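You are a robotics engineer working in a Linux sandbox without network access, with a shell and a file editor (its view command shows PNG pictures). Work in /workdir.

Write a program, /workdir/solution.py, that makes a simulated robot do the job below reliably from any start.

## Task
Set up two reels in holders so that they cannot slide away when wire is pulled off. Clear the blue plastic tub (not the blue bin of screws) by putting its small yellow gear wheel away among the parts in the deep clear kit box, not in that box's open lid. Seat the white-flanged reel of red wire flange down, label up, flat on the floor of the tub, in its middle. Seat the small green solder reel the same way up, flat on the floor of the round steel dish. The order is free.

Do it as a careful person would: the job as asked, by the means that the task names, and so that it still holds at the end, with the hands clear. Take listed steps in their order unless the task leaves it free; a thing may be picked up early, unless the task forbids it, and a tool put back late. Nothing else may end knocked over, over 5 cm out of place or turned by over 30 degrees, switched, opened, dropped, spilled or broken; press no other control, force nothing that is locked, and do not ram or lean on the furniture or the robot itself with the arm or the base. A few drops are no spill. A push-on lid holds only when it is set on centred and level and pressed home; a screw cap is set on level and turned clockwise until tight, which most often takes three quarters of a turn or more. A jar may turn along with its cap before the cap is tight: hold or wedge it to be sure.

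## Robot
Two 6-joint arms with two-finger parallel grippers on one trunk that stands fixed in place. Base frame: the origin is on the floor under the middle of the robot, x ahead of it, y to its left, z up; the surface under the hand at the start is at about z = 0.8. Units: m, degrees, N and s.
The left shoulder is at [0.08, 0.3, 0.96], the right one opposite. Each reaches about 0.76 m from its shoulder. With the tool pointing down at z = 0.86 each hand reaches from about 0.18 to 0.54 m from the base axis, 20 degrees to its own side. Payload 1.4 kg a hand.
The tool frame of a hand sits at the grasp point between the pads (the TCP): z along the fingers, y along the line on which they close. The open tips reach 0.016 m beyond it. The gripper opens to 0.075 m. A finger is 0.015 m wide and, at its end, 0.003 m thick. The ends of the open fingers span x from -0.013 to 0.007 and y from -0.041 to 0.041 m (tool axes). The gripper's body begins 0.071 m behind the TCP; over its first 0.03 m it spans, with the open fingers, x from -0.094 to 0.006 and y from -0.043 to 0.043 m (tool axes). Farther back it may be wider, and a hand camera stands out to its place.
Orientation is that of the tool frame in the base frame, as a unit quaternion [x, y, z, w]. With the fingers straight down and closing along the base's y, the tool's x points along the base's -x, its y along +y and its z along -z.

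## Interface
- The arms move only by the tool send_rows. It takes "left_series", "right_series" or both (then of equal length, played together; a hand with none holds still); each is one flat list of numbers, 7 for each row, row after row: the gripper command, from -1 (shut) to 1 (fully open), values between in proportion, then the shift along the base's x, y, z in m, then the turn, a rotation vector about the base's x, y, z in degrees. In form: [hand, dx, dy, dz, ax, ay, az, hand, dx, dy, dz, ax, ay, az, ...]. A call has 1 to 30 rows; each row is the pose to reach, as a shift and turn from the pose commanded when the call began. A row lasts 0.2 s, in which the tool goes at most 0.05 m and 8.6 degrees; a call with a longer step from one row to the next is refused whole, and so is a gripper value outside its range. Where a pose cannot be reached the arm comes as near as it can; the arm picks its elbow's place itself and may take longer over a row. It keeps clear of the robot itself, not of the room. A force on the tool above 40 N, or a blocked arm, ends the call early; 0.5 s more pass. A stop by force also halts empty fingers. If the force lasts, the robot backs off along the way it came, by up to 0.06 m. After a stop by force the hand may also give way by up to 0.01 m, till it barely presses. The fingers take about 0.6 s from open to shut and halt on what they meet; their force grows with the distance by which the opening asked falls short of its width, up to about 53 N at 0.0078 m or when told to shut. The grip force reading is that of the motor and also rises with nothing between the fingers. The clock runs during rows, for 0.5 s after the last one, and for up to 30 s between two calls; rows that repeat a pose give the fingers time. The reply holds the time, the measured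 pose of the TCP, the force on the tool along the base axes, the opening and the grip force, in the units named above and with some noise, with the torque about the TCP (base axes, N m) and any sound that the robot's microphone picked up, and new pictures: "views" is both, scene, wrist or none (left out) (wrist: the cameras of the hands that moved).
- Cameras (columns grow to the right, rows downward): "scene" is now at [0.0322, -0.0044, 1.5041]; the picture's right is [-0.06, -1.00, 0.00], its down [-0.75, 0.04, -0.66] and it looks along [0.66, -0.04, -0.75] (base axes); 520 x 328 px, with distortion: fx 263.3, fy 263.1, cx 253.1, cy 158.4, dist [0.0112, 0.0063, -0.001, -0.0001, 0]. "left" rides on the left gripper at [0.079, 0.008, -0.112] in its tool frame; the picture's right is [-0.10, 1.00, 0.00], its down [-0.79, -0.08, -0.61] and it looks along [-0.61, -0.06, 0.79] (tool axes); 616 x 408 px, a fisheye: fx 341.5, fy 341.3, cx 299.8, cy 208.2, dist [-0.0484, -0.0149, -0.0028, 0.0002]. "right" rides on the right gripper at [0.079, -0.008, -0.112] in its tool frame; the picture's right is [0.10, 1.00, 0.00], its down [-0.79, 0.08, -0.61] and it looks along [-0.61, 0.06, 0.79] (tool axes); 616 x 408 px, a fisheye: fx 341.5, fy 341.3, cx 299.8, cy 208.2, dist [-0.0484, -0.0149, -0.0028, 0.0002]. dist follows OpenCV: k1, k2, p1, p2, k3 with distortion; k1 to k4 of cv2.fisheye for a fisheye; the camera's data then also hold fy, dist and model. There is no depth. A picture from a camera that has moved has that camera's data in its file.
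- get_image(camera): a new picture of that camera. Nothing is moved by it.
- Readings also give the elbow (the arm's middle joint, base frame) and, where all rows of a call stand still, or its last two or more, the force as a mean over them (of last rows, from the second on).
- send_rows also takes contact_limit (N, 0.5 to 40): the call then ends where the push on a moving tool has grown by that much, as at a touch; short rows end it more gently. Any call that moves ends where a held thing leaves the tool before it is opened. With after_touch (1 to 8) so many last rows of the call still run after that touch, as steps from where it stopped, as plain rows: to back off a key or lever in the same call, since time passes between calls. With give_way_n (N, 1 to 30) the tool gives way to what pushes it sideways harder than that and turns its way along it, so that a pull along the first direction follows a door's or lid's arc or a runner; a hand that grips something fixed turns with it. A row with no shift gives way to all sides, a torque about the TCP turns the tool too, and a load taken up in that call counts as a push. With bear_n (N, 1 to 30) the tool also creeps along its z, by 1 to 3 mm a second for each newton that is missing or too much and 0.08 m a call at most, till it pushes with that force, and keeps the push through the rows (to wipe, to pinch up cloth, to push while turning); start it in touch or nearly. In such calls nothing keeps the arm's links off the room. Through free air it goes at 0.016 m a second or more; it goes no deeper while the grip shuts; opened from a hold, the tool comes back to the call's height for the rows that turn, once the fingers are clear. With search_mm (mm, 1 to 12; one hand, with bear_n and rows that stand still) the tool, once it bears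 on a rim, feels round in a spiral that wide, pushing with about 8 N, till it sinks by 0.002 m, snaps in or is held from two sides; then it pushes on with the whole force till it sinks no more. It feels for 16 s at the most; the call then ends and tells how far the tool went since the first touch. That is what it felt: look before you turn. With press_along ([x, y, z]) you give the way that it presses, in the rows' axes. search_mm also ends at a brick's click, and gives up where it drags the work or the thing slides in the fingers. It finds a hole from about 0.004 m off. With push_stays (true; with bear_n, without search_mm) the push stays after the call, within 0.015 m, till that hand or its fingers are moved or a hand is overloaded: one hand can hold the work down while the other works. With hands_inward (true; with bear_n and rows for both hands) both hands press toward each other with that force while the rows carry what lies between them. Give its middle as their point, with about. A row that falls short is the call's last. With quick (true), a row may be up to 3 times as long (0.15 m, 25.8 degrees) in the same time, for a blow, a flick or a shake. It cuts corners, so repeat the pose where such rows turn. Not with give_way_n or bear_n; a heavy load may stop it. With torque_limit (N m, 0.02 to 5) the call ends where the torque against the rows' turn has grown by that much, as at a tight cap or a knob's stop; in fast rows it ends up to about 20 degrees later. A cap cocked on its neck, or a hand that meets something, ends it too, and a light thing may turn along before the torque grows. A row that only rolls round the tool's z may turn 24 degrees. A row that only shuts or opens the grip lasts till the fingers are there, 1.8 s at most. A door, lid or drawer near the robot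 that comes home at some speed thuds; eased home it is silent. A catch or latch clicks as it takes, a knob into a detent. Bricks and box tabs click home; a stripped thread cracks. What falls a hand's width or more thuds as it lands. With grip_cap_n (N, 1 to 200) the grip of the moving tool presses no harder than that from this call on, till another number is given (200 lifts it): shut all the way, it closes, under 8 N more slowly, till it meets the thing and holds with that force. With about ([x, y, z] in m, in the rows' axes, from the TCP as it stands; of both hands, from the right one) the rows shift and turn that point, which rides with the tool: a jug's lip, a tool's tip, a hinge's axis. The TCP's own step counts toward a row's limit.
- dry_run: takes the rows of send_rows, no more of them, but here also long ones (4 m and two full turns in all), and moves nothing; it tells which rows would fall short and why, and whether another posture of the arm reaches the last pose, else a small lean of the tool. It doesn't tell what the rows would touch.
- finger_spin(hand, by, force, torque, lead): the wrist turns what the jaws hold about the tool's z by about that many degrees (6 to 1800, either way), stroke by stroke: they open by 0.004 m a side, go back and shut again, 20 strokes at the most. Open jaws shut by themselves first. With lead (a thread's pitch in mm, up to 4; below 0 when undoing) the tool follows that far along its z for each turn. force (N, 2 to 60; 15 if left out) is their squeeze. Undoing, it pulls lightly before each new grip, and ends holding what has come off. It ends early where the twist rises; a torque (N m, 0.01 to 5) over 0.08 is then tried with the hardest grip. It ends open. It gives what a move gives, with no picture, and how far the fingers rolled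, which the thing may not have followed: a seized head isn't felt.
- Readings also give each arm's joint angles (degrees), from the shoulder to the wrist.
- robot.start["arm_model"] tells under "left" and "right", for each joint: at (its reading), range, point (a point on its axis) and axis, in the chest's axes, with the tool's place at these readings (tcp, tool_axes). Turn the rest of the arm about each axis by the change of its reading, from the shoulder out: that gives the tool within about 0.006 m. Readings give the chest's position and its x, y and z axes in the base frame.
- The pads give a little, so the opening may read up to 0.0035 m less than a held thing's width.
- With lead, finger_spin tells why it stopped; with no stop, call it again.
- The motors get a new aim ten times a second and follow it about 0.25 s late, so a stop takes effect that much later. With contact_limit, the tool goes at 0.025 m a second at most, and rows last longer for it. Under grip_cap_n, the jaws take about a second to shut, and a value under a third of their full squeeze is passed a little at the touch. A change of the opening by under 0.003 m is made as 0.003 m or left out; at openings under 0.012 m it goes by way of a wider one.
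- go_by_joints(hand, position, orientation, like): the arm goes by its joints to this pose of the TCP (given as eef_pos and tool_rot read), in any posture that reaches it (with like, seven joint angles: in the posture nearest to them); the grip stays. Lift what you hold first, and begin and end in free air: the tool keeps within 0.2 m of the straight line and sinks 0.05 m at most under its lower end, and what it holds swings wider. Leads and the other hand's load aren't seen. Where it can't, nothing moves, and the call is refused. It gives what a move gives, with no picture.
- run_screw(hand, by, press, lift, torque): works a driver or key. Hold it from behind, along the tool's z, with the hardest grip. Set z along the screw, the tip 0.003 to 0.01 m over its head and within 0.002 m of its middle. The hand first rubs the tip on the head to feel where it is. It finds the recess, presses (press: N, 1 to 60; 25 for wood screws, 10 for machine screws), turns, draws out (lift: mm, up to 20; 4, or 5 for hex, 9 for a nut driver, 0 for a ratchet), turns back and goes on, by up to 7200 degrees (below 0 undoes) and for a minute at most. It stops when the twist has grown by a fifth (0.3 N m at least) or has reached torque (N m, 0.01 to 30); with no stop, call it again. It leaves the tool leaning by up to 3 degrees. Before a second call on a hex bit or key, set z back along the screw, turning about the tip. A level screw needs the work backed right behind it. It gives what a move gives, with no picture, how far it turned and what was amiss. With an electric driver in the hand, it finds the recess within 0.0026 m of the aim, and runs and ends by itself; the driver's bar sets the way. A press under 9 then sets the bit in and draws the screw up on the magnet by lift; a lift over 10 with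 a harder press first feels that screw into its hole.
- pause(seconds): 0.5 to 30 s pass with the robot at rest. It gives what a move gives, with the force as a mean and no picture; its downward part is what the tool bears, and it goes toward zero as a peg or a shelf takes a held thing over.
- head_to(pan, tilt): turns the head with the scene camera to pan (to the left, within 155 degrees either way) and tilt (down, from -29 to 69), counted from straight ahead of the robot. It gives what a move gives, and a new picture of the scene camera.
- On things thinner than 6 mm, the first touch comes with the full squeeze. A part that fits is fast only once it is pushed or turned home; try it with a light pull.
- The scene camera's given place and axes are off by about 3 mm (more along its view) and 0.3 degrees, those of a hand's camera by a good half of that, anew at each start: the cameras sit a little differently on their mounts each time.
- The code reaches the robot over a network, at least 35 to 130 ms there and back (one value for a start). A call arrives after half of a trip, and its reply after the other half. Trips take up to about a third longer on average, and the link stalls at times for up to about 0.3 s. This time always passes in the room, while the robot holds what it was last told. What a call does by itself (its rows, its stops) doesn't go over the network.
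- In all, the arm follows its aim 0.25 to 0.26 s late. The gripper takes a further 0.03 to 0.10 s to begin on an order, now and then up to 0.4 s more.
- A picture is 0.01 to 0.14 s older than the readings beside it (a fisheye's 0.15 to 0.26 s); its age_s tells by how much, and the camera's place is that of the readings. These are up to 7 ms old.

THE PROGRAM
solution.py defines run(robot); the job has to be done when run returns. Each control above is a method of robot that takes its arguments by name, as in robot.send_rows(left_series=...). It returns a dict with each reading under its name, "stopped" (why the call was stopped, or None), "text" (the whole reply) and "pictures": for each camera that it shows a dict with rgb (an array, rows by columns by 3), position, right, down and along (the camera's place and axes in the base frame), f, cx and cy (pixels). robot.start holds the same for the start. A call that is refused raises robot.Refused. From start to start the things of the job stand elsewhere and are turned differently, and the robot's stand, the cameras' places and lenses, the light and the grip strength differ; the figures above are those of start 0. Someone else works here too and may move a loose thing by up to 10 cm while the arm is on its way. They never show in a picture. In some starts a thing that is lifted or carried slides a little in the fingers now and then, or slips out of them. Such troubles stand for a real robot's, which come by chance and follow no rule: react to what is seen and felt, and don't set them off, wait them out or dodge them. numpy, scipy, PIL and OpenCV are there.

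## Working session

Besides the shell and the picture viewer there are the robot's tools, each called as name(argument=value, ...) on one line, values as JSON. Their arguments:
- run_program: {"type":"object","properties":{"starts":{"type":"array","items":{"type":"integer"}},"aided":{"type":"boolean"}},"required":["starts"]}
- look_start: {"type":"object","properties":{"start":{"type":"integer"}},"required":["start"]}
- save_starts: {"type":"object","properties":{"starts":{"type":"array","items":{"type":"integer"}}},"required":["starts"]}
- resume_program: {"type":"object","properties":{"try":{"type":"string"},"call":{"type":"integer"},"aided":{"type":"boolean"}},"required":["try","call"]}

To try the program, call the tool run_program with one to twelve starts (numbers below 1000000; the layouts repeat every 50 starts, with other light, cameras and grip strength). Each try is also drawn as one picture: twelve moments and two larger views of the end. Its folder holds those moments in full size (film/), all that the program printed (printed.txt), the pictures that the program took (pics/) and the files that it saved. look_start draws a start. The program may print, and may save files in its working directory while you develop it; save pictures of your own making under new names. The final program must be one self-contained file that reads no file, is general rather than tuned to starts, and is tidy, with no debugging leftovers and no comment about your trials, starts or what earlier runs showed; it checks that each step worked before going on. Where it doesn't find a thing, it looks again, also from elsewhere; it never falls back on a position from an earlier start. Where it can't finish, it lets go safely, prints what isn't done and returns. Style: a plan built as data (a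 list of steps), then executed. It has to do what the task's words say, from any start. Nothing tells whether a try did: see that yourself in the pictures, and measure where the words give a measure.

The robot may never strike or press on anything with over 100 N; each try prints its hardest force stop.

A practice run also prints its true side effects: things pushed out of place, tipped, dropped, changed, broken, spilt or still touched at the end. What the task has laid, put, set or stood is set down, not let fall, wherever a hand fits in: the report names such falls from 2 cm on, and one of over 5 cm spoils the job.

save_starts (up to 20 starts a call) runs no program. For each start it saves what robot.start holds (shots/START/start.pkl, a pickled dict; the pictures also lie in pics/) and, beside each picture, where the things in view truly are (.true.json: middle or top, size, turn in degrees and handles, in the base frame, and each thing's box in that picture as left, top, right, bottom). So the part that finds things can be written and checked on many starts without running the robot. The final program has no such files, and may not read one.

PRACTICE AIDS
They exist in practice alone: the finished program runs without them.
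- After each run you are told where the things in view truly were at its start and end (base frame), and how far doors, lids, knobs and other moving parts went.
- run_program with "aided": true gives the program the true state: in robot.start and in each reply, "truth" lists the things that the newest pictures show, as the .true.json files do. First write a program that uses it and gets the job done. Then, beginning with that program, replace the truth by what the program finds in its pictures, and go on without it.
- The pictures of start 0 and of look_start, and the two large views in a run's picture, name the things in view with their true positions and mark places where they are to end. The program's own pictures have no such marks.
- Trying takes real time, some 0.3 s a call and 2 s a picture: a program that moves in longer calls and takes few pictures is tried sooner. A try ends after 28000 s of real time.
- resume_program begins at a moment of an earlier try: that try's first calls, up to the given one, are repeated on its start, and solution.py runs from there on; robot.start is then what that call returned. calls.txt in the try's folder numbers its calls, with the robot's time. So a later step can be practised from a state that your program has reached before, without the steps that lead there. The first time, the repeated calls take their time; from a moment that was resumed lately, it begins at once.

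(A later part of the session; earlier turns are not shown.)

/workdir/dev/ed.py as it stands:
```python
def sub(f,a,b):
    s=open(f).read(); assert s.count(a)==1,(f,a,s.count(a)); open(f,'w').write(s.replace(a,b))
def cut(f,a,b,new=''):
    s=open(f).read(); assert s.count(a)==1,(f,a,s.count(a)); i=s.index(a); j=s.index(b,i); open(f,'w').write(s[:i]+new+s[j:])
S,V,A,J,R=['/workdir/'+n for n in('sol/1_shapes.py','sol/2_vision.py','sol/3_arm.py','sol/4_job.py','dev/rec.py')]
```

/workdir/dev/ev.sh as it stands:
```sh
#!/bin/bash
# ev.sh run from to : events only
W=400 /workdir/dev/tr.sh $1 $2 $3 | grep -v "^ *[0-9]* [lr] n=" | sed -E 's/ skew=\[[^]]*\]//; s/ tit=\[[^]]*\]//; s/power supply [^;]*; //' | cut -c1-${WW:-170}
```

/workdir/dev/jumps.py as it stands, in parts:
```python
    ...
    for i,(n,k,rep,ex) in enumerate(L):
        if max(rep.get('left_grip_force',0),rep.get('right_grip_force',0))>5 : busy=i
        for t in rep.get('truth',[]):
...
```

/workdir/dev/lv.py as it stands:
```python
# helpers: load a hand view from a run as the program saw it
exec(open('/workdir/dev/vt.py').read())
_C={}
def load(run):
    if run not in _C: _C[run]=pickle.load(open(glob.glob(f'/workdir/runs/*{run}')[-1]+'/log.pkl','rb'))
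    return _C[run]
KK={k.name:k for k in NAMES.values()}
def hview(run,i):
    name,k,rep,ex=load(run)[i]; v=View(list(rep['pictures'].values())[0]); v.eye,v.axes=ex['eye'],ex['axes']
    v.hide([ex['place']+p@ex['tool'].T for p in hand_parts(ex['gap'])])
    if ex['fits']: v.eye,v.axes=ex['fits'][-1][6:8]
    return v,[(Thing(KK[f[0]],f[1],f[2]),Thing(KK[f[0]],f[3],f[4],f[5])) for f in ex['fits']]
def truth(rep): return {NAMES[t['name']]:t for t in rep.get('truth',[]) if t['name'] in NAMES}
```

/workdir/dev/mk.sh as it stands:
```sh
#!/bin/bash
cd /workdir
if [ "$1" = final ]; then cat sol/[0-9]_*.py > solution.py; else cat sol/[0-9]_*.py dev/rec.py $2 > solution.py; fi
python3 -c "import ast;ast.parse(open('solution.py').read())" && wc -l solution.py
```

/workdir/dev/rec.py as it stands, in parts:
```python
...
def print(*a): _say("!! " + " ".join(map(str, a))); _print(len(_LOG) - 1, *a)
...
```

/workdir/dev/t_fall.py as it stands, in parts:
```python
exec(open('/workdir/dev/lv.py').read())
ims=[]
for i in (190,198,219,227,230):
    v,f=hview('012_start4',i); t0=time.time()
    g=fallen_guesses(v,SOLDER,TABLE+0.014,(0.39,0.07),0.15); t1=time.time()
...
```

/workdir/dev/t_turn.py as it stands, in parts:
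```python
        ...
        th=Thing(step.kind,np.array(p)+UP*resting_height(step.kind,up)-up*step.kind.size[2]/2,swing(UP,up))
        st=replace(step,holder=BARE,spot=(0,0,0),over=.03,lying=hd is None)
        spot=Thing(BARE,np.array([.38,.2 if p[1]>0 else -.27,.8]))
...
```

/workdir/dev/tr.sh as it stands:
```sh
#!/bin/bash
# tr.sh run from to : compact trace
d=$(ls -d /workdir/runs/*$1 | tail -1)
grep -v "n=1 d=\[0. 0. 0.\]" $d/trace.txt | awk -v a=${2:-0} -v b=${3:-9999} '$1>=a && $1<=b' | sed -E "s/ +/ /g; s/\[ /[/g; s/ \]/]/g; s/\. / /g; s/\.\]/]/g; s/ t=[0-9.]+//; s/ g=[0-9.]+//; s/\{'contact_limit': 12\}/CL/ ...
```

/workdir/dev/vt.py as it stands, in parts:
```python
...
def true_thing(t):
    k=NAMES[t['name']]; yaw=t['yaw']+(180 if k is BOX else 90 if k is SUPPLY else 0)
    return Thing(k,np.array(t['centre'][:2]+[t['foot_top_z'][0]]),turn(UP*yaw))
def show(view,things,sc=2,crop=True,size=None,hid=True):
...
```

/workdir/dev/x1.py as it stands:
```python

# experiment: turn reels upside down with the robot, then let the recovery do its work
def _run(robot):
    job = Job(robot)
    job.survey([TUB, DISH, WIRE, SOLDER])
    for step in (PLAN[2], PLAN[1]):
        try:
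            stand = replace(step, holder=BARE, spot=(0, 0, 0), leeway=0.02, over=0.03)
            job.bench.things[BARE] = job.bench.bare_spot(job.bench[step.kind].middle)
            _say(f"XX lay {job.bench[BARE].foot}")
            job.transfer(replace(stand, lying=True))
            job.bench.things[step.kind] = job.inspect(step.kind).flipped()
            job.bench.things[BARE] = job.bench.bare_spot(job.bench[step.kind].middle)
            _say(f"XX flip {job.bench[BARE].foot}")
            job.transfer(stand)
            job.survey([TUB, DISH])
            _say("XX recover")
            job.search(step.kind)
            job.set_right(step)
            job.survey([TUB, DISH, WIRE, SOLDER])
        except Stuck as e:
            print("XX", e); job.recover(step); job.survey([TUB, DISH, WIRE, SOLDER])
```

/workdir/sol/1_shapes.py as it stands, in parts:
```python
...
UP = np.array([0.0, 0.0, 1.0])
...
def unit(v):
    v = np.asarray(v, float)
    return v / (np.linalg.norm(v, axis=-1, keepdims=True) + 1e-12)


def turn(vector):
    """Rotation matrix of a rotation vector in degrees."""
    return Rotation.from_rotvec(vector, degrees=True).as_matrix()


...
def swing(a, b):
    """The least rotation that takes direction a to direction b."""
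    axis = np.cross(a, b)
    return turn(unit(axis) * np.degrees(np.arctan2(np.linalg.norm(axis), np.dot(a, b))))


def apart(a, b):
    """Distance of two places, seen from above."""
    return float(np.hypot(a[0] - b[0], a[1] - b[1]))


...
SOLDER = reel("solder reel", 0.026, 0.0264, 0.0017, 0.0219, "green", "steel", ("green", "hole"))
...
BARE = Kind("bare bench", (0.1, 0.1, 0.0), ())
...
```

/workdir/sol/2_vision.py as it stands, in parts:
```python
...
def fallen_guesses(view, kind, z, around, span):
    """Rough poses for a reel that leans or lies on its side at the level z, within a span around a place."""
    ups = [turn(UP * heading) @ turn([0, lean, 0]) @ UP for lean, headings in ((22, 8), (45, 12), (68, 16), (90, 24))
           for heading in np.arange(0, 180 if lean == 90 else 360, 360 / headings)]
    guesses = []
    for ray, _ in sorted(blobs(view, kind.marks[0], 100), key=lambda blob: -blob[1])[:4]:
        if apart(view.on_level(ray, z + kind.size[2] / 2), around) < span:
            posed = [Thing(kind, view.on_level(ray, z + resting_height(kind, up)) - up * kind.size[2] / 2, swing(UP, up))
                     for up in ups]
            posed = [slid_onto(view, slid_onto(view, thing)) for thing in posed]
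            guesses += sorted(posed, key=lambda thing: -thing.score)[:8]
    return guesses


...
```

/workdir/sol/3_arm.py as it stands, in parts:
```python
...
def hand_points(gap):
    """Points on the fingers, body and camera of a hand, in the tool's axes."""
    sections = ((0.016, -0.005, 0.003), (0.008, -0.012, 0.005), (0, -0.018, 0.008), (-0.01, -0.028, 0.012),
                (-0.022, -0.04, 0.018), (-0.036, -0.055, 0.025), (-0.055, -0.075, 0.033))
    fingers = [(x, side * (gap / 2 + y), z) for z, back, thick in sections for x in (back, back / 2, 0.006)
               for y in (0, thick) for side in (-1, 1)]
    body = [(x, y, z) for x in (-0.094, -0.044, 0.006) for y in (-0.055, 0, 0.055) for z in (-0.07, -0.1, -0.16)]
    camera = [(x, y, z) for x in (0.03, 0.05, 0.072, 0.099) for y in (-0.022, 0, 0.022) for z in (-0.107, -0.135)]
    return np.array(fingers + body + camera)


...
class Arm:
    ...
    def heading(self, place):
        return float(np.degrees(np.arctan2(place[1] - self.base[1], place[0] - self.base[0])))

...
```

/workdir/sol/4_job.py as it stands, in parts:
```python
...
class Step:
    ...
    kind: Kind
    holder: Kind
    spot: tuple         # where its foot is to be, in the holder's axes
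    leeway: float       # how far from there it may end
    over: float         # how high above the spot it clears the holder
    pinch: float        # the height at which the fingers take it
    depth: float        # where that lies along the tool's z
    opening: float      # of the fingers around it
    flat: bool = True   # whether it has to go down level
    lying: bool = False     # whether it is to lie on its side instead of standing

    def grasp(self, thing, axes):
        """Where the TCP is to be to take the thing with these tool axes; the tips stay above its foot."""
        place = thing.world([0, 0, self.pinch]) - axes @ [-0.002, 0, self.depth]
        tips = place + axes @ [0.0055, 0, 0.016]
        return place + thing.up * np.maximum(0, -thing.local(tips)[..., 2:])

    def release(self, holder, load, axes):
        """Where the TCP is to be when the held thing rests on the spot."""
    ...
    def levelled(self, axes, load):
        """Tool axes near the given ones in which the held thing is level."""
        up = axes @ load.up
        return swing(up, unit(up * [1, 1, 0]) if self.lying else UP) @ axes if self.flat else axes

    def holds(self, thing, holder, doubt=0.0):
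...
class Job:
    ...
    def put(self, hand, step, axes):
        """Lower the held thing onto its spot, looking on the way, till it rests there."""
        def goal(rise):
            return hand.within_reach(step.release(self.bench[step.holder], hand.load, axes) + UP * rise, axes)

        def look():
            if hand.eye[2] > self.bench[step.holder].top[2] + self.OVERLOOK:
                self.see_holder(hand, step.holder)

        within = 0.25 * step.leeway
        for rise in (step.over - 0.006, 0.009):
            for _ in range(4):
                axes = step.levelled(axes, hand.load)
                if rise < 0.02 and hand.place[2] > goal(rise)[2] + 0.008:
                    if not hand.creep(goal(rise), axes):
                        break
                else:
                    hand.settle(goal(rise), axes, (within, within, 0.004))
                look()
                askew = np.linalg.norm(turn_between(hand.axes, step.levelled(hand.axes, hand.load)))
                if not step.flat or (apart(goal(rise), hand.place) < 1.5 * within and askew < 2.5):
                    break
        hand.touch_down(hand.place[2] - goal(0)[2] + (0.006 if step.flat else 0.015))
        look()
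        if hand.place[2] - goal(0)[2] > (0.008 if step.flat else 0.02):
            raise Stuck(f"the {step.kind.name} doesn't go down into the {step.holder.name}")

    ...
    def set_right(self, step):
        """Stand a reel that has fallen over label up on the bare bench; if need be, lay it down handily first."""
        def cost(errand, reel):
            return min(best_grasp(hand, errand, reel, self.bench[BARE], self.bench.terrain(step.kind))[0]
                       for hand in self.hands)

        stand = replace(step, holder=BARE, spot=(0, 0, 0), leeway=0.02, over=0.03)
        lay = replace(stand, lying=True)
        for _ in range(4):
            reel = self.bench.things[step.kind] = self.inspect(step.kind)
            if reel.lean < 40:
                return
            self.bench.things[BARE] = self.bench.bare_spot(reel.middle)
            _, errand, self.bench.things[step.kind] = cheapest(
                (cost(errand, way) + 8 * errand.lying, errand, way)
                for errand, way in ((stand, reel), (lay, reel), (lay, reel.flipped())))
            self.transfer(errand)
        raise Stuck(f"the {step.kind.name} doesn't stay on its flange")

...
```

```bash
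cd /workdir && W=175 dev/tr.sh 013_start4 8 58; echo ...;  W=175 dev/tr.sh 013_start4 85 130
```

```text
 9 see solder reel s=0.86/0.77 at=[457.9 204.5 791.5] moved=[-5.3 -8.3 -8.5] skew=[0.1 -1.7 -0.1] tit=[41.5 -8.6 58.7]
 9 best_grasp left cost=5.1 head=-13 tilt=45 roll=0
 9 == straddle
 10 l n=2 d=[5.3 -10.3 0] w=[-0.3 -2.7 -1] err=[2.3 0.1 2.1] at=[458.8 204.9 891.3] F=[0.4 0.2 1.8] gap=64.0 
 11 l n=1 d=[-0.3 -0 -6] w=[0.1 0.5 -0] err=[-0 -0.3 0.8] at=[458.5 204.6 886.1] F=[-0.2 0.1 -0.4] gap=64.0 
 12 l n=1 d=[-0.5 0.2 -10] w=[-0 0.3 0] err=[-0.2 1 -1.5] at=[457.8 205.8 874.6] F=[-2.1 0.1 1.8] gap=64.0 
 13 l n=1 d=[-0.4 -0.6 -10] w=[-0.1 -0.2 -0.1] err=[1 -1.2 1.8] at=[458.4 204 866.4] F=[-0.1 -0.2 3.1] gap=64.0 
 14 l n=1 d=[-1 0.5 -10] w=[-0.1 0.2 0] err=[-0.6 0.6 -0.3] at=[456.8 205.1 856.1] F=[0.4 -0.3 2.6] gap=64.0 
 15 l n=1 d=[-0.4 -0.2 -10] w=[-0.1 0 -0] err=[0.2 -0.1 -1.8] at=[456.6 204.8 844.3] F=[0.1 -0.3 1.9] gap=64.0 
 17 see solder reel s=0.88/0.69 at=[458 206 791.2] moved=[0.1 1.6 -0.3] skew=[0 -0.4 -0] tit=[17.6 1.6 20]
 18 l n=1 d=[-0 0.3 -6] w=[-0.2 -1 0.1] err=[-0.4 -0.8 1.3] at=[456.2 204.3 839.5] F=[0.8 0 4.4] gap=64.0 
 19 l n=1 d=[0.2 1 -10] w=[-0 -0.4 0.2] err=[0.1 -0.4 -0.4] at=[456.5 204.9 829.1] F=[1.1 0.2 2.5] gap=64.0 
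 20 l n=1 d=[0 1 -10] w=[0 -0 -0.1] err=[-0 -0.5 -0] at=[456.5 205.4 819.1] F=[2.6 -2.1 1.2] gap=64.0 
 21 l n=1 d=[0 0.7 -3.9] w=[0.1 0.1 -0.1] err=[0.9 0.2 0.2] at=[457.4 206.3 815.4] F=[-0.5 -0.9 2.1] gap=64.0 
 23 see solder reel s=0.74/0.51 at=[458.9 206.4 791.5] moved=[0.9 0.4 0.3] skew=[0 -0.8 -0] tit=[-2.8 0.4 -0.7]
 23 == pick
 24 l n=3 d=[0 0 0] w=[0 0 0] err=[0.2 0.4 0] at=[457.6 206.7 815.4] F=[-1 -0.2 2] gap=50.2 
 25 l n=1 d=[0 0 6] w=[0 0 0] err=[-0.6 0 -5.5] at=[457 206.7 815.9] F=[0.5 -0.8 -5] gap=50.2 
 26 l n=1 d=[0.4 0 6] w=[-0 -0.1 -0] err=[-5.7 1.5 -5.4] at=[451.7 208.2 816.5] F=[0.2 -1.4 -1.5] gap=50.2 
 27 l n=1 d=[3.5 -0.9 6] w=[-0.2 -1 0] err=[-4 0.7 -4.9] at=[451.2 208 817.6] F=[-2.4 0.2 -3.1] gap=50.2 
 28 l n=1 d=[3.8 -0.8 6] w=[-0.3 -1.1 0.1] err=[-0.6 -0 0.8] at=[454.4 207.2 824.4] F=[-0.3 -0.1 -4.4] gap=50.2 
 30 held s=0.75 top=[-2 0.1 -2.5] up=[-41.2 0.5 -39.8] foot=[453.7 207.3 801.2] lean=1.0
 30 == carry
 30 best_release left cost=2.2 head=-98 tilt=44 roll=-179
 31 l n=1 d=[0 0 6] w=[0 0 0] err=[-0.6 0.3 -0.5] at=[453.9 207.5 829.9] F=[-2 0 -3.1] gap=50.2 
 32 l n=1 d=[0.4 -0.2 10] w=[0 0 0] err=[0.4 0.1 0.4] at=[454.7 207.4 840.3] F=[-1.3 0.2 -4.5] gap=50.2 
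 33 l n=1 d=[-0.1 -0.1 10] w=[0 0.1 -0] err=[0.5 -0.2 0] at=[455.1 207.1 850.3] F=[3.3 -1.2 -4.4] gap=50.2 
 34 l n=1 d=[-0.4 0.1 10] w=[0 0.1 -0] err=[0.1 0.1 -0.7] at=[454.8 207.3 859.6] F=[1.2 0.4 -3.7] gap=50.2 
 35 l n=1 d=[-0.2 -0.1 10] w=[0 0 0] err=[0.1 -0.3 0.8] at=[454.7 206.9 870.4] F=[0.2 1 -3.4] gap=50.2 
 36 l n=1 d=[-0.1 0.2 10] w=[0 0 0] err=[0.4 0.9 -0.2] at=[455 208 880.2] F=[-1.2 -0.7 -4.1] gap=50.2 
 37 l n=28 d=[-73.4 101.9 -24.6] w=[-54.8 80.8 72.1] err=[8.3 0.4 10.4] at=[389.9 310.3 866] F=[0 0.2 -0.1] gap=50.2 
 39 held s=0.69 top=[-0.5 0.6 -1.4] up=[-39.1 0.3 -41.8] foot=[385.1 285.9 863.7] lean=83.5
 39 best_release left cost=2.4 head=-99 tilt=47 roll=-179
 39 == put
 40 l n=2 d=[-7.4 1.2 0] w=[-6.3 1.7 0.6] err=[-0.8 -0.5 -1.8] at=[381.7 311 864.2] F=[-1.5 -1.4 -1.1] gap=50.2 
 41 l n=1 d=[0.3 0.2 -6] w=[-0.2 -0.2 -0.1] err=[-0.3 -0.6 2.5] at=[381.7 310.6 860.7] F=[-2.9 -2.3 0.1] gap=50.2 
 42 l n=1 d=[0.4 0.5 -6] w=[-0 -0.1 0.1] err=[-0.2 -0.1 -0.5] at=[381.9 311 854.2] F=[-2.3 -1.6 0.8] gap=50.2 
 43 l n=1 d=[0.5 0.4 -4.8] w=[0 -0.1 0] err=[-0.6 0 -0.8] at=[381.8 311.4 848.6] F=[-1.1 -2 0] gap=50.2 
 45 held s=0.64 top=[-0.6 0.6 -1.5] up=[-39.1 0 -41.9] foot=[377.2 286.8 849.2] lean=90.1
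 46 l n=1 d=[0.3 0.1 -6] w=[0 -0.3 0] err=[1.5 0.8 -0.2] at=[383.7 312.2 842.4] F=[3.2 0.8 0.1] gap=50.2 
 47 l n=1 d=[-0.6 -0.4 -7.9] w=[-0 0.2 -0.1] err=[-0.1 0.2 3.3] at=[383 312 837.8] F=[0 0.2 2.4] gap=50.2 
 48 l n=1 d=[-0.2 -0.3 -3.3] w=[0.1 0.1 -0.1] err=[0.2 0.2 3.2] at=[383 311.9 837.7] F=[0.6 0.2 3.7] gap=50.2 
 49 l n=1 d=[-0.2 -0.3 -3.2] w=[0.1 0.1 -0.1] err=[0.3 0.1 3.1] at=[383.1 311.7 837.6] F=[-1.3 -0.9 4.8] gap=50.2 
 50 l n=1 d=[-0.3 -0.1 -3.1] w=[0.1 0.1 -0.1] err=[0.4 0.1 2.9] at=[383.2 311.7 837.4] F=[-1.1 -0.4 6.8] gap=50.2 
 51 l n=1 d=[-0.3 -0.1 -2.9] w=[0 0 -0.1] err=[0.8 -0.2 2.8] at=[383.7 311.4 837.3] F=[-1.1 -1.1 7.6] gap=50.2 
 52 l n=1 d=[-0.4 -0.1 8] w=[0 0 0] err=[0.4 0.3 -7.6] at=[383.7 311.6 837.7] F=[1.8 0.8 4.4] gap=50.2 
 53 l n=16 d=[0 0 0] w=[0 0 0] err=[0 0 -0.1] at=[383.7 311.6 837.6] F=[0.1 0.2 5.3] gap=50.2 BEAR 
 55 held s=0.61 top=[-0.6 0.7 -1.4] up=[-39.1 0.3 -41.9] foot=[379.2 287.1 838.2] lean=90.3
 55 !! XX the solder reel doesn't go down into the bare bench
 55 == put_back
 56 l n=1 d=[0 0 6] w=[0 0 0] err=[0.1 0 -5.6] at=[383.8 311.6 838] F=[1.6 1 1.9] gap=50.2 
 57 l n=1 d=[-0.1 0 6] w=[-0 -0.1 0] err=[-0 0.3 -5.7] at=[383.7 311.9 838.3] F=[5.3 2.4 -1.6] gap=50.2 
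 58 l n=1 d=[0 -0.2 6] w=[0 0 0] err=[-0.9 -0.8 -5] at=[382.8 310.9 839.3] F=[3.2 1.6 -3.5] gap=50.2 
...
 85 l n=1 d=[-0.6 0.2 10] w=[-0 0 0.1] err=[-0.2 -0 0.4] at=[465 204.4 917] F=[-1.1 1.3 -1.6] gap=64.3 
 86 l n=1 d=[-0.1 0.1 10] w=[-0 0 0.1] err=[-0.4 -0.3 -0.2] at=[464.5 204.2 926.8] F=[-1.4 0.5 -3.6] gap=64.3 
 87 l n=1 d=[0.2 0.2 7.2] w=[-0 0 0.1] err=[0.7 0.3 0.3] at=[465.4 204.7 934.3] F=[-0.5 0.1 -1.7] gap=64.3 
 88 l n=13 d=[-205.3 215.2 85.7] w=[-2.2 38.2 32.3] err=[0.8 -3 4.7] at=[260.9 416.9 1024.7] F=[-1.1 -1.9 -2.6] gap=64.3 
 89 SURVEY power supply [569.2 -465.3 800] 0.85; kit box [727 -130.4 800] 0.67; tub [490.1 -126.1 800] 0.90; dish [411 71 800] 0.87; wire reel [410 -382.4 800] 0.85; solder re
 89 XX lay [0.4 -0.2 0.8]
 89 == approach
 89 best_grasp left cost=305.6 head=-68 tilt=55 roll=180
 89 best_grasp right cost=4.3 head=-13 tilt=40 roll=0
 90 r n=9 d=[137.4 40 -120.1] w=[-8.4 -28.9 6.7] err=[-1.6 -0.4 7] at=[400.4 -381 907.8] F=[-1.3 0 0.7] gap=75.0 
 92 see wire reel s=0.96/0.70 at=[411.4 -456.3 789.2] moved=[1.4 -73.9 -10.8] skew=[-0.9 -1.9 0.8] tit=[28.4 -72.8 71.4]
 92 best_grasp right cost=4.3 head=-24 tilt=40 roll=-0
 93 r n=5 d=[3.5 -72 -17.7] w=[-0.5 3.2 -10.9] err=[-2.8 2 -3.4] at=[401.1 -451 886.6] F=[-2.9 2.2 0] gap=75.0 
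 95 see wire reel s=0.99/0.70 at=[411.9 -456 790.9] moved=[0.5 0.3 1.7] skew=[-1 -1.7 0.9] tit=[22.8 -0.6 46.8]
 95 best_grasp right cost=4.3 head=-24 tilt=40 roll=-0
 95 == straddle
 96 r n=2 d=[10.6 -4.9 0] w=[-0.6 -0.6 -0.2] err=[-1.5 0.1 -1.1] at=[410.2 -455.8 885.5] F=[-3.5 1.3 -0.7] gap=75.0 
 97 r n=1 d=[0.4 -0 -6] w=[-0 -0.5 0.1] err=[5.1 -2.4 6.9] at=[415.7 -458.2 886.4] F=[2.6 -1.9 2] gap=75.0 
 98 r n=1 d=[-2.9 1.4 -6.2] w=[0.5 0.8 0.2] err=[0.9 -0.2 -0.3] at=[413.7 -457 879.9] F=[0.1 0 1.8] gap=75.0 
 99 r n=1 d=[-1.3 0.6 -10.1] w=[0.3 0.3 0.2] err=[-0.5 -0.5 -0.6] at=[411.9 -456.9 869.2] F=[-0.7 -0.1 3] gap=75.0 
100 r n=1 d=[0.1 0.6 -7.4] w=[-0 -0.1 0] err=[0.6 -0.1 -1] at=[412.6 -456.4 860.8] F=[0.3 -0.5 2.9] gap=75.0 
102 see wire reel s=0.97/0.65 at=[412.4 -454.3 791.4] moved=[0.5 1.7 0.5] skew=[-0.9 -1.9 0.8] tit=[16.5 1.9 18]
103 r n=2 d=[-0.4 2.3 1.4] w=[0 -0.1 -0.1] err=[-0.4 -0.9 -2.4] at=[411.8 -455.1 859.8] F=[2.6 -2.2 0.6] gap=75.0 
104 r n=2 d=[0.4 0.9 2.4] w=[-0 -0.1 -0] err=[-0.6 0.6 -2.6] at=[411.6 -453.6 859.6] F=[0.6 -1 -0.5] gap=75.0 
106 see wire reel s=0.98/0.64 at=[412.7 -453.8 791.4] moved=[0.3 0.5 0] skew=[-0.9 -1.8 0.8] tit=[13.9 0.2 18.5]
107 r n=1 d=[0.2 -0 -6] w=[-0.2 -0.3 -0] err=[0.5 0.1 3.8] at=[412.3 -453.4 857.4] F=[1.7 -2.4 2] gap=75.0 
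108 r n=1 d=[-0.2 -0.1 -6] w=[-0.1 0.1 -0.1] err=[-0.2 0.8 1.5] at=[411.9 -452.7 852.9] F=[0.4 -1.9 2.6] gap=75.0 
109 r n=1 d=[0.3 -0.6 -10] w=[0.2 0.2 0] err=[0.6 0.5 -1.1] at=[412.8 -452.8 841.8] F=[-2.6 0 2.5] gap=75.0 
110 r n=1 d=[-0.1 -0.5 -9.6] w=[-0 -0 -0] err=[0.3 -0.5 -0.8] at=[413 -453.8 831.4] F=[-0.1 0.1 1.5] gap=75.0 
112 see wire reel s=0.97/0.64 at=[412.7 -455.1 791.7] moved=[0 -1.3 0.2] skew=[-0.9 -2.1 0.8] tit=[-3.6 -1.3 -3.9]
112 == pick
113 r n=3 d=[0 0 0] w=[0 0 0] err=[0.6 0.3 -0.1] at=[413.6 -453.5 831.3] F=[0 -0.5 1.2] gap=68.0 
114 r n=1 d=[0 0 6] w=[0 0 0] err=[-0.2 -0.3 -5.7] at=[413.4 -453.8 831.6] F=[0.7 -0.9 -3.9] gap=68.0 
115 r n=1 d=[0.1 0.2 6] w=[0 0 0] err=[-5 1.2 -4.8] at=[408.5 -452.4 832.8] F=[-1.8 0.9 -4.6] gap=68.0 
116 r n=1 d=[3.1 -0.7 6] w=[-0.4 -0.6 0.1] err=[-6.3 2.6 -4.8] at=[405.3 -450.5 834] F=[0 -0.2 -4.3] gap=68.0 
117 r n=1 d=[5 -1.8 6] w=[-0.5 -1.2 -0] err=[0.6 -0.3 2.1] at=[410.9 -452.6 842.1] F=[3.5 -2 -4.2] gap=68.0 
119 held s=0.99 top=[-3.4 0.5 -3.8] up=[-37.2 -0.1 -43.6] foot=[410.8 -451.8 802.1] lean=0.7
119 == carry
119 best_release right cost=2.7 head=104 tilt=49 roll=180
120 r n=1 d=[0 0 6] w=[0 0 0] err=[-1.1 0.1 -2] at=[409.8 -452.3 846] F=[0.3 0.7 -4.1] gap=68.0 
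121 r n=1 d=[0.7 -0.1 6] w=[0 0 0] err=[1.8 -0.8 0.9] at=[412.3 -453.2 852.9] F=[0.5 -0.7 -3.6] gap=68.0 
122 r n=1 d=[-0.8 0.5 10] w=[0 0.1 -0] err=[0 -0.1 0.5] at=[411.5 -452.8 863.4] F=[1.4 -1.4 -3.8] gap=68.0 
123 r n=1 d=[-0.4 0.2 10] w=[0 0.1 -0] err=[-0.2 0.2 0.2] at=[410.9 -452.4 873.6] F=[-4.7 0.3 -3.4] gap=68.0 
124 r n=1 d=[0 0 10] w=[0.1 -0 0] err=[1 0 -1.4] at=[411.9 -452.4 882.2] F=[-0.6 -0.1 -4] gap=68.0 
125 r n=1 d=[-0.6 0 10] w=[0.1 -0.1 0] err=[0.4 0.3 0.8] at=[411.7 -452.1 893] F=[2.4 -1.1 -5.1] gap=68.0 
126 r n=1 d=[-0.5 -0.2 7] w=[0.1 -0.1 0] err=[-0.9 -0 -0.4] at=[410.3 -452.3 899.6] F=[-2.7 1.6 -5.5] gap=68.0 
127 r n=24 d=[-26.7 185.3 -34.5] w=[70.4 58.7 -40.7] err=[10.8 -37.7 45.4] at=[394.4 -304.7 910.5] F=[-0.8 0.2 0.8] gap=0.0 stopped in row 16 (right hand): the held thing left
127 !! XX the wire reel slipped out of the fingers
128 r n=1 d=[0 0 6] w=[0 0 0] err=[-0.8 0 -3.9] at=[393.6 -304.7 912.6] F=[-3.4 1.9 -2.1] gap=0.0 
129 r n=1 d=[0.5 0 6] w=[-0.1 -0.3 -0] err=[0 0.5 -1.5] at=[394.1 -304.2 917.1] F=[-1.8 -0.5 -2] gap=0.0 
130 r n=1 d=[0.2 -0.3 10] w=[-0.1 -0.4 -0.1] err=[-0.8 0.1 -1.2] at=[393.5 -304.4 925.9] F=[0.7 -1.2 -2.2] gap=0.0 
```

View /workdir/runs/013_start4/film.png

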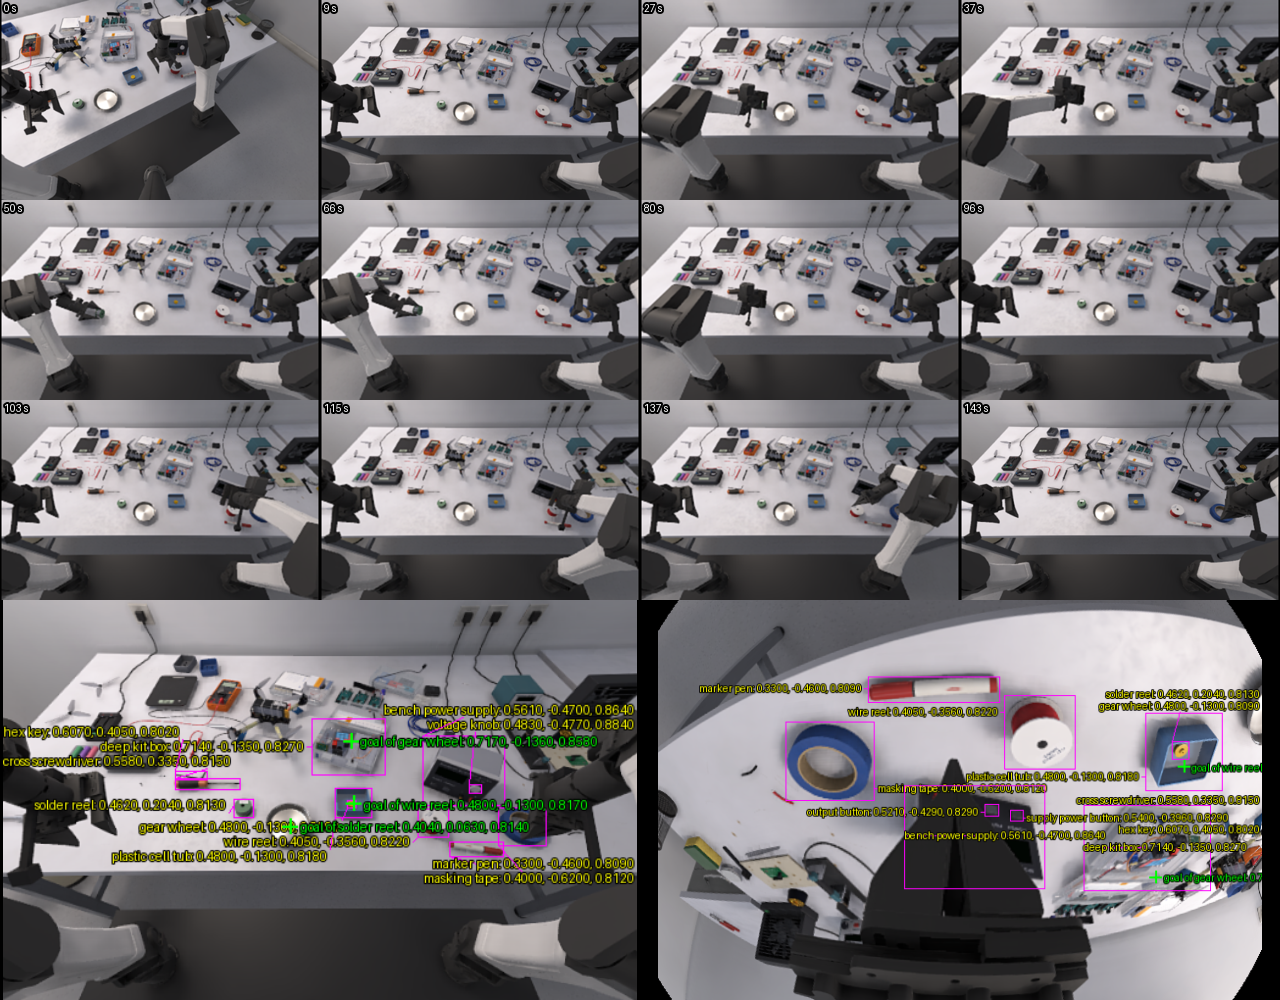

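```bash
cd /workdir && cat > tmp/a.py <<'E'
exec(open('/workdir/dev/lv.py').read())
L=load('013_start4')
for i in (23,30,39,45,55):
    t=truth(L[i][2]).get(SOLDER); ex=L[i][3]
    print(i,t and (t['centre'],t['foot_top_z']),ex['place']*1000)
for i in (126,127,128): print(i,L[i][2]['text'][:420].replace('\n',' | '))
print([ (i,L[i][2]['right_grip_force']) for i in range(113,130) if 'right_grip_force' in L[i][2]])
L=load('012_start4'); print(L[181][2]['text'][:300]); print([ (i,L[i][2]['left_grip_force']) for i in range(175,184) if 'left_grip_force' in L[i][2]])
E
python3 tmp/a.py; python3 dev/v.py 013_start4 2 1 39 55
```

```text
23 ([0.454, 0.205, 0.813], [0.8, 0.827]) [457.4 206.3 815.4]
30 ([0.451, 0.206, 0.822], [0.808, 0.836]) [454.5 207.2 824.4]
39 ([0.386, 0.304, 0.863], [0.833, 0.893]) [389.9 310.3 866. ]
45 ([0.378, 0.304, 0.846], [0.817, 0.875]) [381.9 311.3 848.6]
55 ([0.38, 0.305, 0.836], [0.806, 0.865]) [383.7 311.6 837.6]
126 t: 132.2 | left_eef_pos: [0.2616, 0.4178, 1.0256] | left_tool_rot: [-0.179, 0.98, 0.015, 0.087] | left_wrist_force: [-1.6, -1.0, -1.1] | left_moment: [-0.01, -0.04, 0.04] | left_finger_gap: 0.0643 | left_grip_force: 0.0 | left_joint angles: [-29.8, -7.2, 0.0, 99.9, 77.3, 88.3, -8.9] | left_elbow: [0.049, 0.2941, 1.2219] | right_eef_pos: [0.4103, -0.4523, 0.8996] | right_tool_rot: [0.194, 0.927, -0.075, 0.313] | right_wrist_force: [-2.7, 1
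127 t: 135.8 | left_eef_pos: [0.2617, 0.4179, 1.0257] | left_tool_rot: [-0.179, 0.98, 0.015, 0.087] | left_wrist_force: [-1.4, -0.2, -2.3] | left_moment: [-0.01, -0.05, 0.04] | left_finger_gap: 0.0643 | left_grip_force: 0.0 | left_joint angles: [-29.8, -7.2, 0.0, 99.9, 77.3, 88.3, -8.9] | left_elbow: [0.049, 0.2941, 1.2219] | right_eef_pos: [0.3944, -0.3047, 0.9105] | right_tool_rot: [0.513, 0.809, 0.199, -0.207] | right_wrist_force: [-0.8, 0
128 t: 136.5 | left_eef_pos: [0.2618, 0.4176, 1.0257] | left_tool_rot: [-0.179, 0.98, 0.015, 0.087] | left_wrist_force: [0.3, 0.3, -0.4] | left_moment: [0.0, 0.01, 0.01] | left_finger_gap: 0.0643 | left_grip_force: 0.0 | left_joint angles: [-29.7, -7.2, 0.0, 99.9, 77.3, 88.3, -8.9] | left_elbow: [0.049, 0.2941, 1.2219] | right_eef_pos: [0.3936, -0.3047, 0.9126] | right_tool_rot: [0.513, 0.808, 0.198, -0.211] | right_wrist_force: [-3.4, 1.9, -
[(113, 51.2), (114, 50.8), (115, 50.8), (116, 51.3), (117, 50.8), (118, 51.2), (120, 51.4), (121, 51.4), (122, 51.3), (123, 50.7), (124, 51.3), (125, 51.1), (126, 51.0), (127, 38.6), (128, 39.4), (129, 39.0)]
t: 185.6
left_eef_pos: [0.406, 0.0654, 0.8769]
left_tool_rot: [0.208, 0.969, -0.021, 0.128]
left_wrist_force: [1.5, 0.1, 0.8]
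left_moment: [0.05, 0.03, -0.01]
left_finger_gap: 0.0
left_grip_force: 39.8
left_joint angles: [34.5, 31.0, 0.0, 87.8, 46.7, 93.4, 9.8]
left_elbow: [0.189, 0.2122, 1.1859]
ri
[(175, 51.3), (176, 50.6), (177, 51.2), (178, 50.8), (180, 0.0), (181, 39.8), (182, 38.9), (183, 39.5)]
```

View /workdir/tmp/m.png

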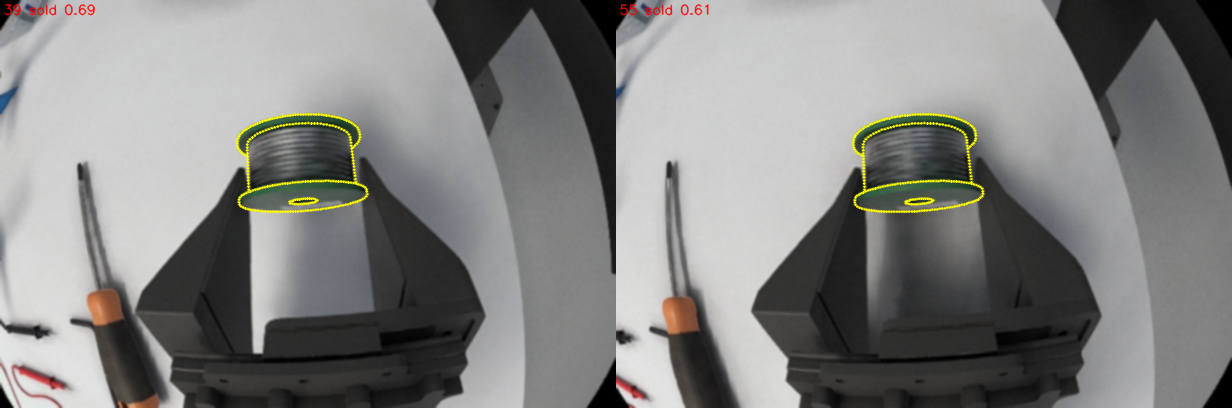

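```bash
cd /workdir && cat > tmp/e.py <<'E'
exec(open('dev/ed.py').read())
sub(A,"for x in (-0.094, -0.044, 0.006) for y in (-0.055, 0, 0.055) for z in (-0.07, -0.1, -0.16)]","for x in (-0.118, -0.08, -0.044, 0.006) for y in (-0.055, 0, 0.055) for z in (-0.07, -0.1, -0.16)]")
sub(J,'''    flat: bool = True   # whether it has to go down level
    lying: bool = False     # whether it is to lie on its side instead of standing
''','''    flat: bool = True   # whether it goes down on a flat floor, or else among other things
    lean: float = 0.0   # of its axis as it is let go there
''')
sub(J,'''        """Tool axes near the given ones in which the held thing is level."""
        up = axes @ load.up
        return swing(up, unit(up * [1, 1, 0]) if self.lying else UP) @ axes if self.flat else axes
''','''        """Tool axes near the given ones in which the held thing has the lean that is due."""
        up = axes @ load.up
        return swing(up, turn(unit(np.cross(UP, up)) * self.lean) @ UP) @ axes if self.flat else axes
''')
sub(J,"leeway=0.02, over=0.03)\n        lay = replace(stand, lying=True)","leeway=0.02, over=0.03, lean=8)\n        lay = replace(stand, lean=80)")
sub(J,"8 * errand.lying","8 * (errand is lay)")
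sub(J,'''        within = 0.25 * step.leeway
''','''        within, play = 0.25 * step.leeway, 0.008 if step.flat and step.holder is not BARE else 0.02
''')
sub(J,"(0.006 if step.flat else 0.015))","0.75 * play)")
sub(J,"> (0.008 if step.flat else 0.02):","> play:")
sub('dev/x1.py',"over=0.03)","over=0.03, lean=8)")
sub('dev/x1.py',"lying=True","lean=80")
sub('dev/t_turn.py',"lying=hd is None","lean=80 if hd is None else 8")
E
python3 tmp/e.py; python3 dev/t_turn.py | tail -6;  dev/mk.sh dev dev/x1.py
```

```text
solder reel (0.375, 0.077, 0.814) 0:l68/60 30:l17/60 60:l7/45 90:l6/-35 120:l4/-30 150:l2/-30 180:l5/-30 210:l7/-35 240:l8/50 270:l24/60 300:r8/55 330:r12/50 None:l1/20
solder reel (0.33, 0.2, 0.8) 0:l13/60 30:l5/55 60:l5/50 90:l6/50 120:l4/-35 150:l2/-35 180:l2/-35 210:l5/-35 240:l6/50 270:l6/55 300:l6/60 330:l20/60 None:l0/20
solder reel (0.52, 0.2, 0.8) 0:r99/-60 30:l99/-60 60:l10/60 90:l6/50 120:l4/-35 150:l2/-35 180:l2/-35 210:l5/-45 240:l7/-45 270:l18/60 300:r29/60 330:r95/-55 None:l0/20
wire reel (0.38, -0.14, 0.8) 0:r74/60 30:l13/60 60:l12/60 90:r7/55 120:r6/50 150:r6/-35 180:r3/-35 210:r1/-30 240:r3/-35 270:r7/-35 300:r8/55 330:r7/60 None:r0/20
wire reel (0.36, -0.3, 0.8) 0:r44/60 30:r17/60 60:r6/60 90:r5/45 120:r6/45 150:r3/-35 180:r1/-30 210:r3/-35 240:r6/45 270:r5/45 300:r9/60 330:r38/60 None:r0/20
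wire reel (0.48, -0.13, 0.804) 0:r99/-60 30:l51/60 60:l36/60 90:r35/60 120:r21/55 150:r15/-35 180:r6/-40 210:r10/-30 240:r15/-30 270:r22/-25 300:r21/60 330:r48/60 None:r1/20
1580 solution.py
```

run_program(starts=[5], aided=true)

```text
start 5: the program ran to its end; ended at 116 s after 116 calls; force stops 0; side effects: none; picture: runs/014_start5/film.png
truly, at the start (base frame, m): gear wheel middle [0.48, -0.03, 0.809], turned -180.0 degrees; deep kit box middle [0.714, -0.035, 0.827], turned 157.0 degrees; wire reel middle [0.36, -0.168, 0.822], turned 171.0 degrees; plastic cell tub middle [0.48, -0.03, 0.818], turned -180.0 degrees; solder reel middle [0.407, 0.341, 0.813], turned -22.0 degrees; dish top [0.448, 0.143, 0.814], turned 120.0 degrees; marker pen middle [0.33, -0.36, 0.809], turned -100.0 degrees; output button middle [0.521, -0.329, 0.829], slid to -0.0 (shut 0.0, open 0.003); supply power button middle [0.54, -0.296, 0.829], slid to -0.0 (shut 0.0, open 0.003); steel parts dish middle [0.448, 0.143, 0.815], turned 120.0 degrees; bench power supply middle [0.561, -0.37, 0.864], turned -120.0 degrees; masking tape middle [0.4, -0.52, 0.812], turned -180.0 degrees; cross screwdriver middle [0.558, 0.435, 0.815], turned -87.0 degrees; hex key middle [0.607, 0.505, 0.802], turned -100.0 degrees; propeller nut middle [0.701, 0.19, 0.879], turned -180.0 degrees; anticlockwise propeller middle [0.692, 0.203, 0.873], turned -180.0 degrees
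truly, at the end (base frame, m): gear wheel middle [0.48, -0.03, 0.809], turned -180.0 degrees; deep kit box middle [0.714, -0.035, 0.827], turned 157.0 degrees; wire reel middle [0.361, -0.168, 0.822], turned 171.0 degrees; plastic cell tub middle [0.48, -0.03, 0.818], turned -180.0 degrees; solder reel middle [0.407, 0.342, 0.813], turned -22.0 degrees; dish top [0.448, 0.143, 0.814], turned 120.0 degrees; marker pen middle [0.33, -0.36, 0.809], turned -100.0 degrees; voltage knob middle [0.483, -0.377, 0.884], turned to 0.0 degrees (shut 0.0, open 270.0); masking tape middle [0.4, -0.52, 0.812], turned -180.0 degrees; output button middle [0.521, -0.329, 0.829], slid to -0.0 (shut 0.0, open 0.003); bench power supply middle [0.561, -0.37, 0.864], turned -120.0 degrees; wire offcut middle [0.382, -0.665, 0.802], turned -80.0 degrees; supply power button middle [0.54, -0.296, 0.829], slid to -0.0 (shut 0.0, open 0.003); cross screwdriver middle [0.558, 0.435, 0.815], turned -87.0 degrees; steel parts dish middle [0.448, 0.143, 0.815], turned 120.0 degrees; hex key middle [0.607, 0.505, 0.802], turned -100.0 degrees
truly, parts that move: output button slides from 0 (shut) to 3 (open) mm: -0 at the start, -0 to -0 on the way, -0 at the end; supply power button slides from 0 (shut) to 3 (open) mm: -0 at the start, -0 to -0 on the way, -0 at the end; deep kit box catch turns from 0 (shut) to 90 (open) degrees: 90 at the start, 90 to 90 on the way, 90 at the end; voltage knob turns from 0 (shut) to 270 (open) degrees: 0 at the start, 0 to 0 on the way, 0 at the end; drone motor turns from 0 (shut) to 360 (open) degrees: -0 at the start, -0 to -0 on the way, -0 at the end; servo horn turns from -90 (shut) to 90 (open) degrees: -0 at the start, -0 to -0 on the way, -0 at the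 end
30 XX the hand can't get at the bare bench
88 XX the hand can't get at the bare bench
```

```bash
cd /workdir && dev/ev.sh 014_start5 0 95 | cut -c1-130
```

```text
 5 SURVEY kit box [711.7 -43.4 800] 0.70; tub [479.5 -36.8 800] 0.87; dish [449 137 800] 0.80; wire reel [358.2 -174.3 800] 0.76; 
 5 XX lay [0.3 0.2 0.8]
 5 == approach
 5 best_grasp left cost=0.1 head=5 tilt=20 roll=-0
 5 best_grasp right cost=149.0 head=61 tilt=60 roll=-0
 8 see solder reel s=0.84/0.87 at=[408 338.3 792.6] moved=[2.2 5.9 -7.4]
 8 best_grasp left cost=0.9 head=6 tilt=20 roll=-0
 8 == straddle
 17 see solder reel s=0.83/0.82 at=[406.5 339.8 794.4] moved=[-1.5 1.6 1.8]
 23 see solder reel s=0.83/0.68 at=[406.2 340.1 794.3] moved=[-0.3 0.2 -0]
 23 == pick
 30 held s=0.82 top=[-1.3 -0.2 -2.9] up=[-20 -0.2 -53.7] foot=[403.5 340.2 807.4] lean=0.8
 30 == carry
 30 best_release left cost=56.8 head=-107 tilt=62 roll=151
 30 !! XX the hand can't get at the bare bench
 30 == put_back
 42 == let_go
 59 SURVEY kit box [711.5 -43.6 800] 0.69; tub [479.3 -37 800] 0.89; dish [449 137 800] 0.80; wire reel [358.1 -174.4 800] 0.77; s
 59 XX lay [0.5 -0.2 0.8]
 59 == approach
 59 best_grasp left cost=24.5 head=-123 tilt=35 roll=180
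 59 best_grasp right cost=0.1 head=23 tilt=20 roll=0
 62 see wire reel s=0.99/0.55 at=[360.7 -168.9 796] moved=[2.6 5.5 -4]
 62 best_grasp right cost=0.1 head=24 tilt=20 roll=0
 62 == straddle
 71 see wire reel s=0.97/0.53 at=[362.3 -169.2 796.7] moved=[1.5 -0.3 0.8]
 75 see wire reel s=0.98/0.54 at=[362.6 -169.5 797.2] moved=[0.4 -0.2 0.4]
 81 see wire reel s=0.98/0.59 at=[362.9 -168.3 797.3] moved=[0.2 1.1 0.1]
 81 == pick
 88 held s=0.98 top=[-3.1 0.2 -3.3] up=[-19.9 -0.1 -53.7] foot=[361.2 -169.7 810] lean=0.3
 88 == carry
 88 best_release right cost=43.5 head=-54 tilt=60 roll=165
 88 !! XX the hand can't get at the bare bench
 88 == put_back
```

```bash
cd /workdir && cat > tmp/e.py <<'E'
exec(open('dev/ed.py').read())
sub(J,"swing(up, turn(unit(np.cross(UP, up)) * self.lean) @ UP) @ axes","swing(up, leaning(np.degrees(np.arctan2(up[1], up[0])), self.lean)) @ axes")
sub(S,'def apart(a, b):','''def leaning(heading, lean):
    """The direction that leans from straight up toward a heading."""
    return turn(UP * heading) @ turn([0, lean, 0]) @ UP


def apart(a, b):''')
sub(V,"ups = [turn(UP * heading) @ turn([0, lean, 0]) @ UP for","ups = [leaning(heading, lean) for")
E
python3 tmp/e.py; python3 dev/t_turn.py | tail -6 | sed 's/.*None/None/';  dev/mk.sh dev dev/x1.py
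```

```text
None:l5/40
None:l3/40
None:l3/40
None:r3/35
None:r3/35
None:r5/35
1585 solution.py
```

run_program(starts=[5], aided=true)

```text
start 5: the program ran to its end; ended at 236 s after 200 calls; force stops 0; side effects: solder reel tipped; wire reel red tipped; picture: runs/015_start5/film.png
truly, at the start (base frame, m): gear wheel middle [0.48, -0.03, 0.809], turned -180.0 degrees; deep kit box middle [0.714, -0.035, 0.827], turned 157.0 degrees; wire reel middle [0.36, -0.168, 0.822], turned 171.0 degrees; plastic cell tub middle [0.48, -0.03, 0.818], turned -180.0 degrees; solder reel middle [0.407, 0.341, 0.813], turned -22.0 degrees; dish top [0.448, 0.143, 0.814], turned 120.0 degrees; marker pen middle [0.33, -0.36, 0.809], turned -100.0 degrees; output button middle [0.521, -0.329, 0.829], slid to -0.0 (shut 0.0, open 0.003); supply power button middle [0.54, -0.296, 0.829], slid to -0.0 (shut 0.0, open 0.003); steel parts dish middle [0.448, 0.143, 0.815], turned 120.0 degrees; bench power supply middle [0.561, -0.37, 0.864], turned -120.0 degrees; masking tape middle [0.4, -0.52, 0.812], turned -180.0 degrees; cross screwdriver middle [0.558, 0.435, 0.815], turned -87.0 degrees; hex key middle [0.607, 0.505, 0.802], turned -100.0 degrees; propeller nut middle [0.701, 0.19, 0.879], turned -180.0 degrees; anticlockwise propeller middle [0.692, 0.203, 0.873], turned -180.0 degrees
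truly, at the end (base frame, m): gear wheel middle [0.479, -0.032, 0.809], turned 179.0 degrees; deep kit box middle [0.714, -0.035, 0.827], turned 157.0 degrees; wire reel middle [0.487, -0.184, 0.834], turned -166.0 degrees; plastic cell tub middle [0.479, -0.032, 0.818], turned -180.0 degrees; solder reel middle [0.492, 0.292, 0.826], turned -8.0 degrees; dish top [0.448, 0.143, 0.814], turned 120.0 degrees; marker pen middle [0.33, -0.36, 0.809], turned -100.0 degrees; voltage knob middle [0.483, -0.377, 0.884], turned to 0.0 degrees (shut 0.0, open 270.0); masking tape middle [0.4, -0.52, 0.812], turned -180.0 degrees; output button middle [0.521, -0.329, 0.829], slid to -0.0 (shut 0.0, open 0.003); bench power supply middle [0.561, -0.37, 0.864], turned -120.0 degrees; wire offcut middle [0.382, -0.665, 0.802], turned -80.0 degrees; supply power button middle [0.54, -0.296, 0.829], slid to -0.0 (shut 0.0, open 0.003); cross screwdriver middle [0.558, 0.435, 0.815], turned -87.0 degrees; steel parts dish middle [0.448, 0.143, 0.815], turned 120.0 degrees; hex key middle [0.607, 0.505, 0.802], turned -100.0 degrees
truly, parts that move: output button slides from 0 (shut) to 3 (open) mm: -0 at the start, -0 to -0 on the way, -0 at the end; supply power button slides from 0 (shut) to 3 (open) mm: -0 at the start, -0 to -0 on the way, -0 at the end; deep kit box catch turns from 0 (shut) to 90 (open) degrees: 90 at the start, 90 to 90 on the way, 90 at the end; voltage knob turns from 0 (shut) to 270 (open) degrees: 0 at the start, 0 to 0 on the way, 0 at the end; drone motor turns from 0 (shut) to 360 (open) degrees: -0 at the start, -0 to -0 on the way, -0 at the end; drone motor turns from 0 (shut) to 360 (open) degrees: -0 at the start, -0 to -0 on the way, -0 at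 the end; drone motor turns from 0 (shut) to 360 (open) degrees: 0 at the start, 0 to 0 on the way, 0 at the end; deep kit box catch turns from 0 (shut) to 90 (open) degrees: 90 at the start, 90 to 90 on the way, 90 at the end
70 XX the solder reel doesn't show in the right hand's camera
182 XX the fingers don't go down around the wire reel
```

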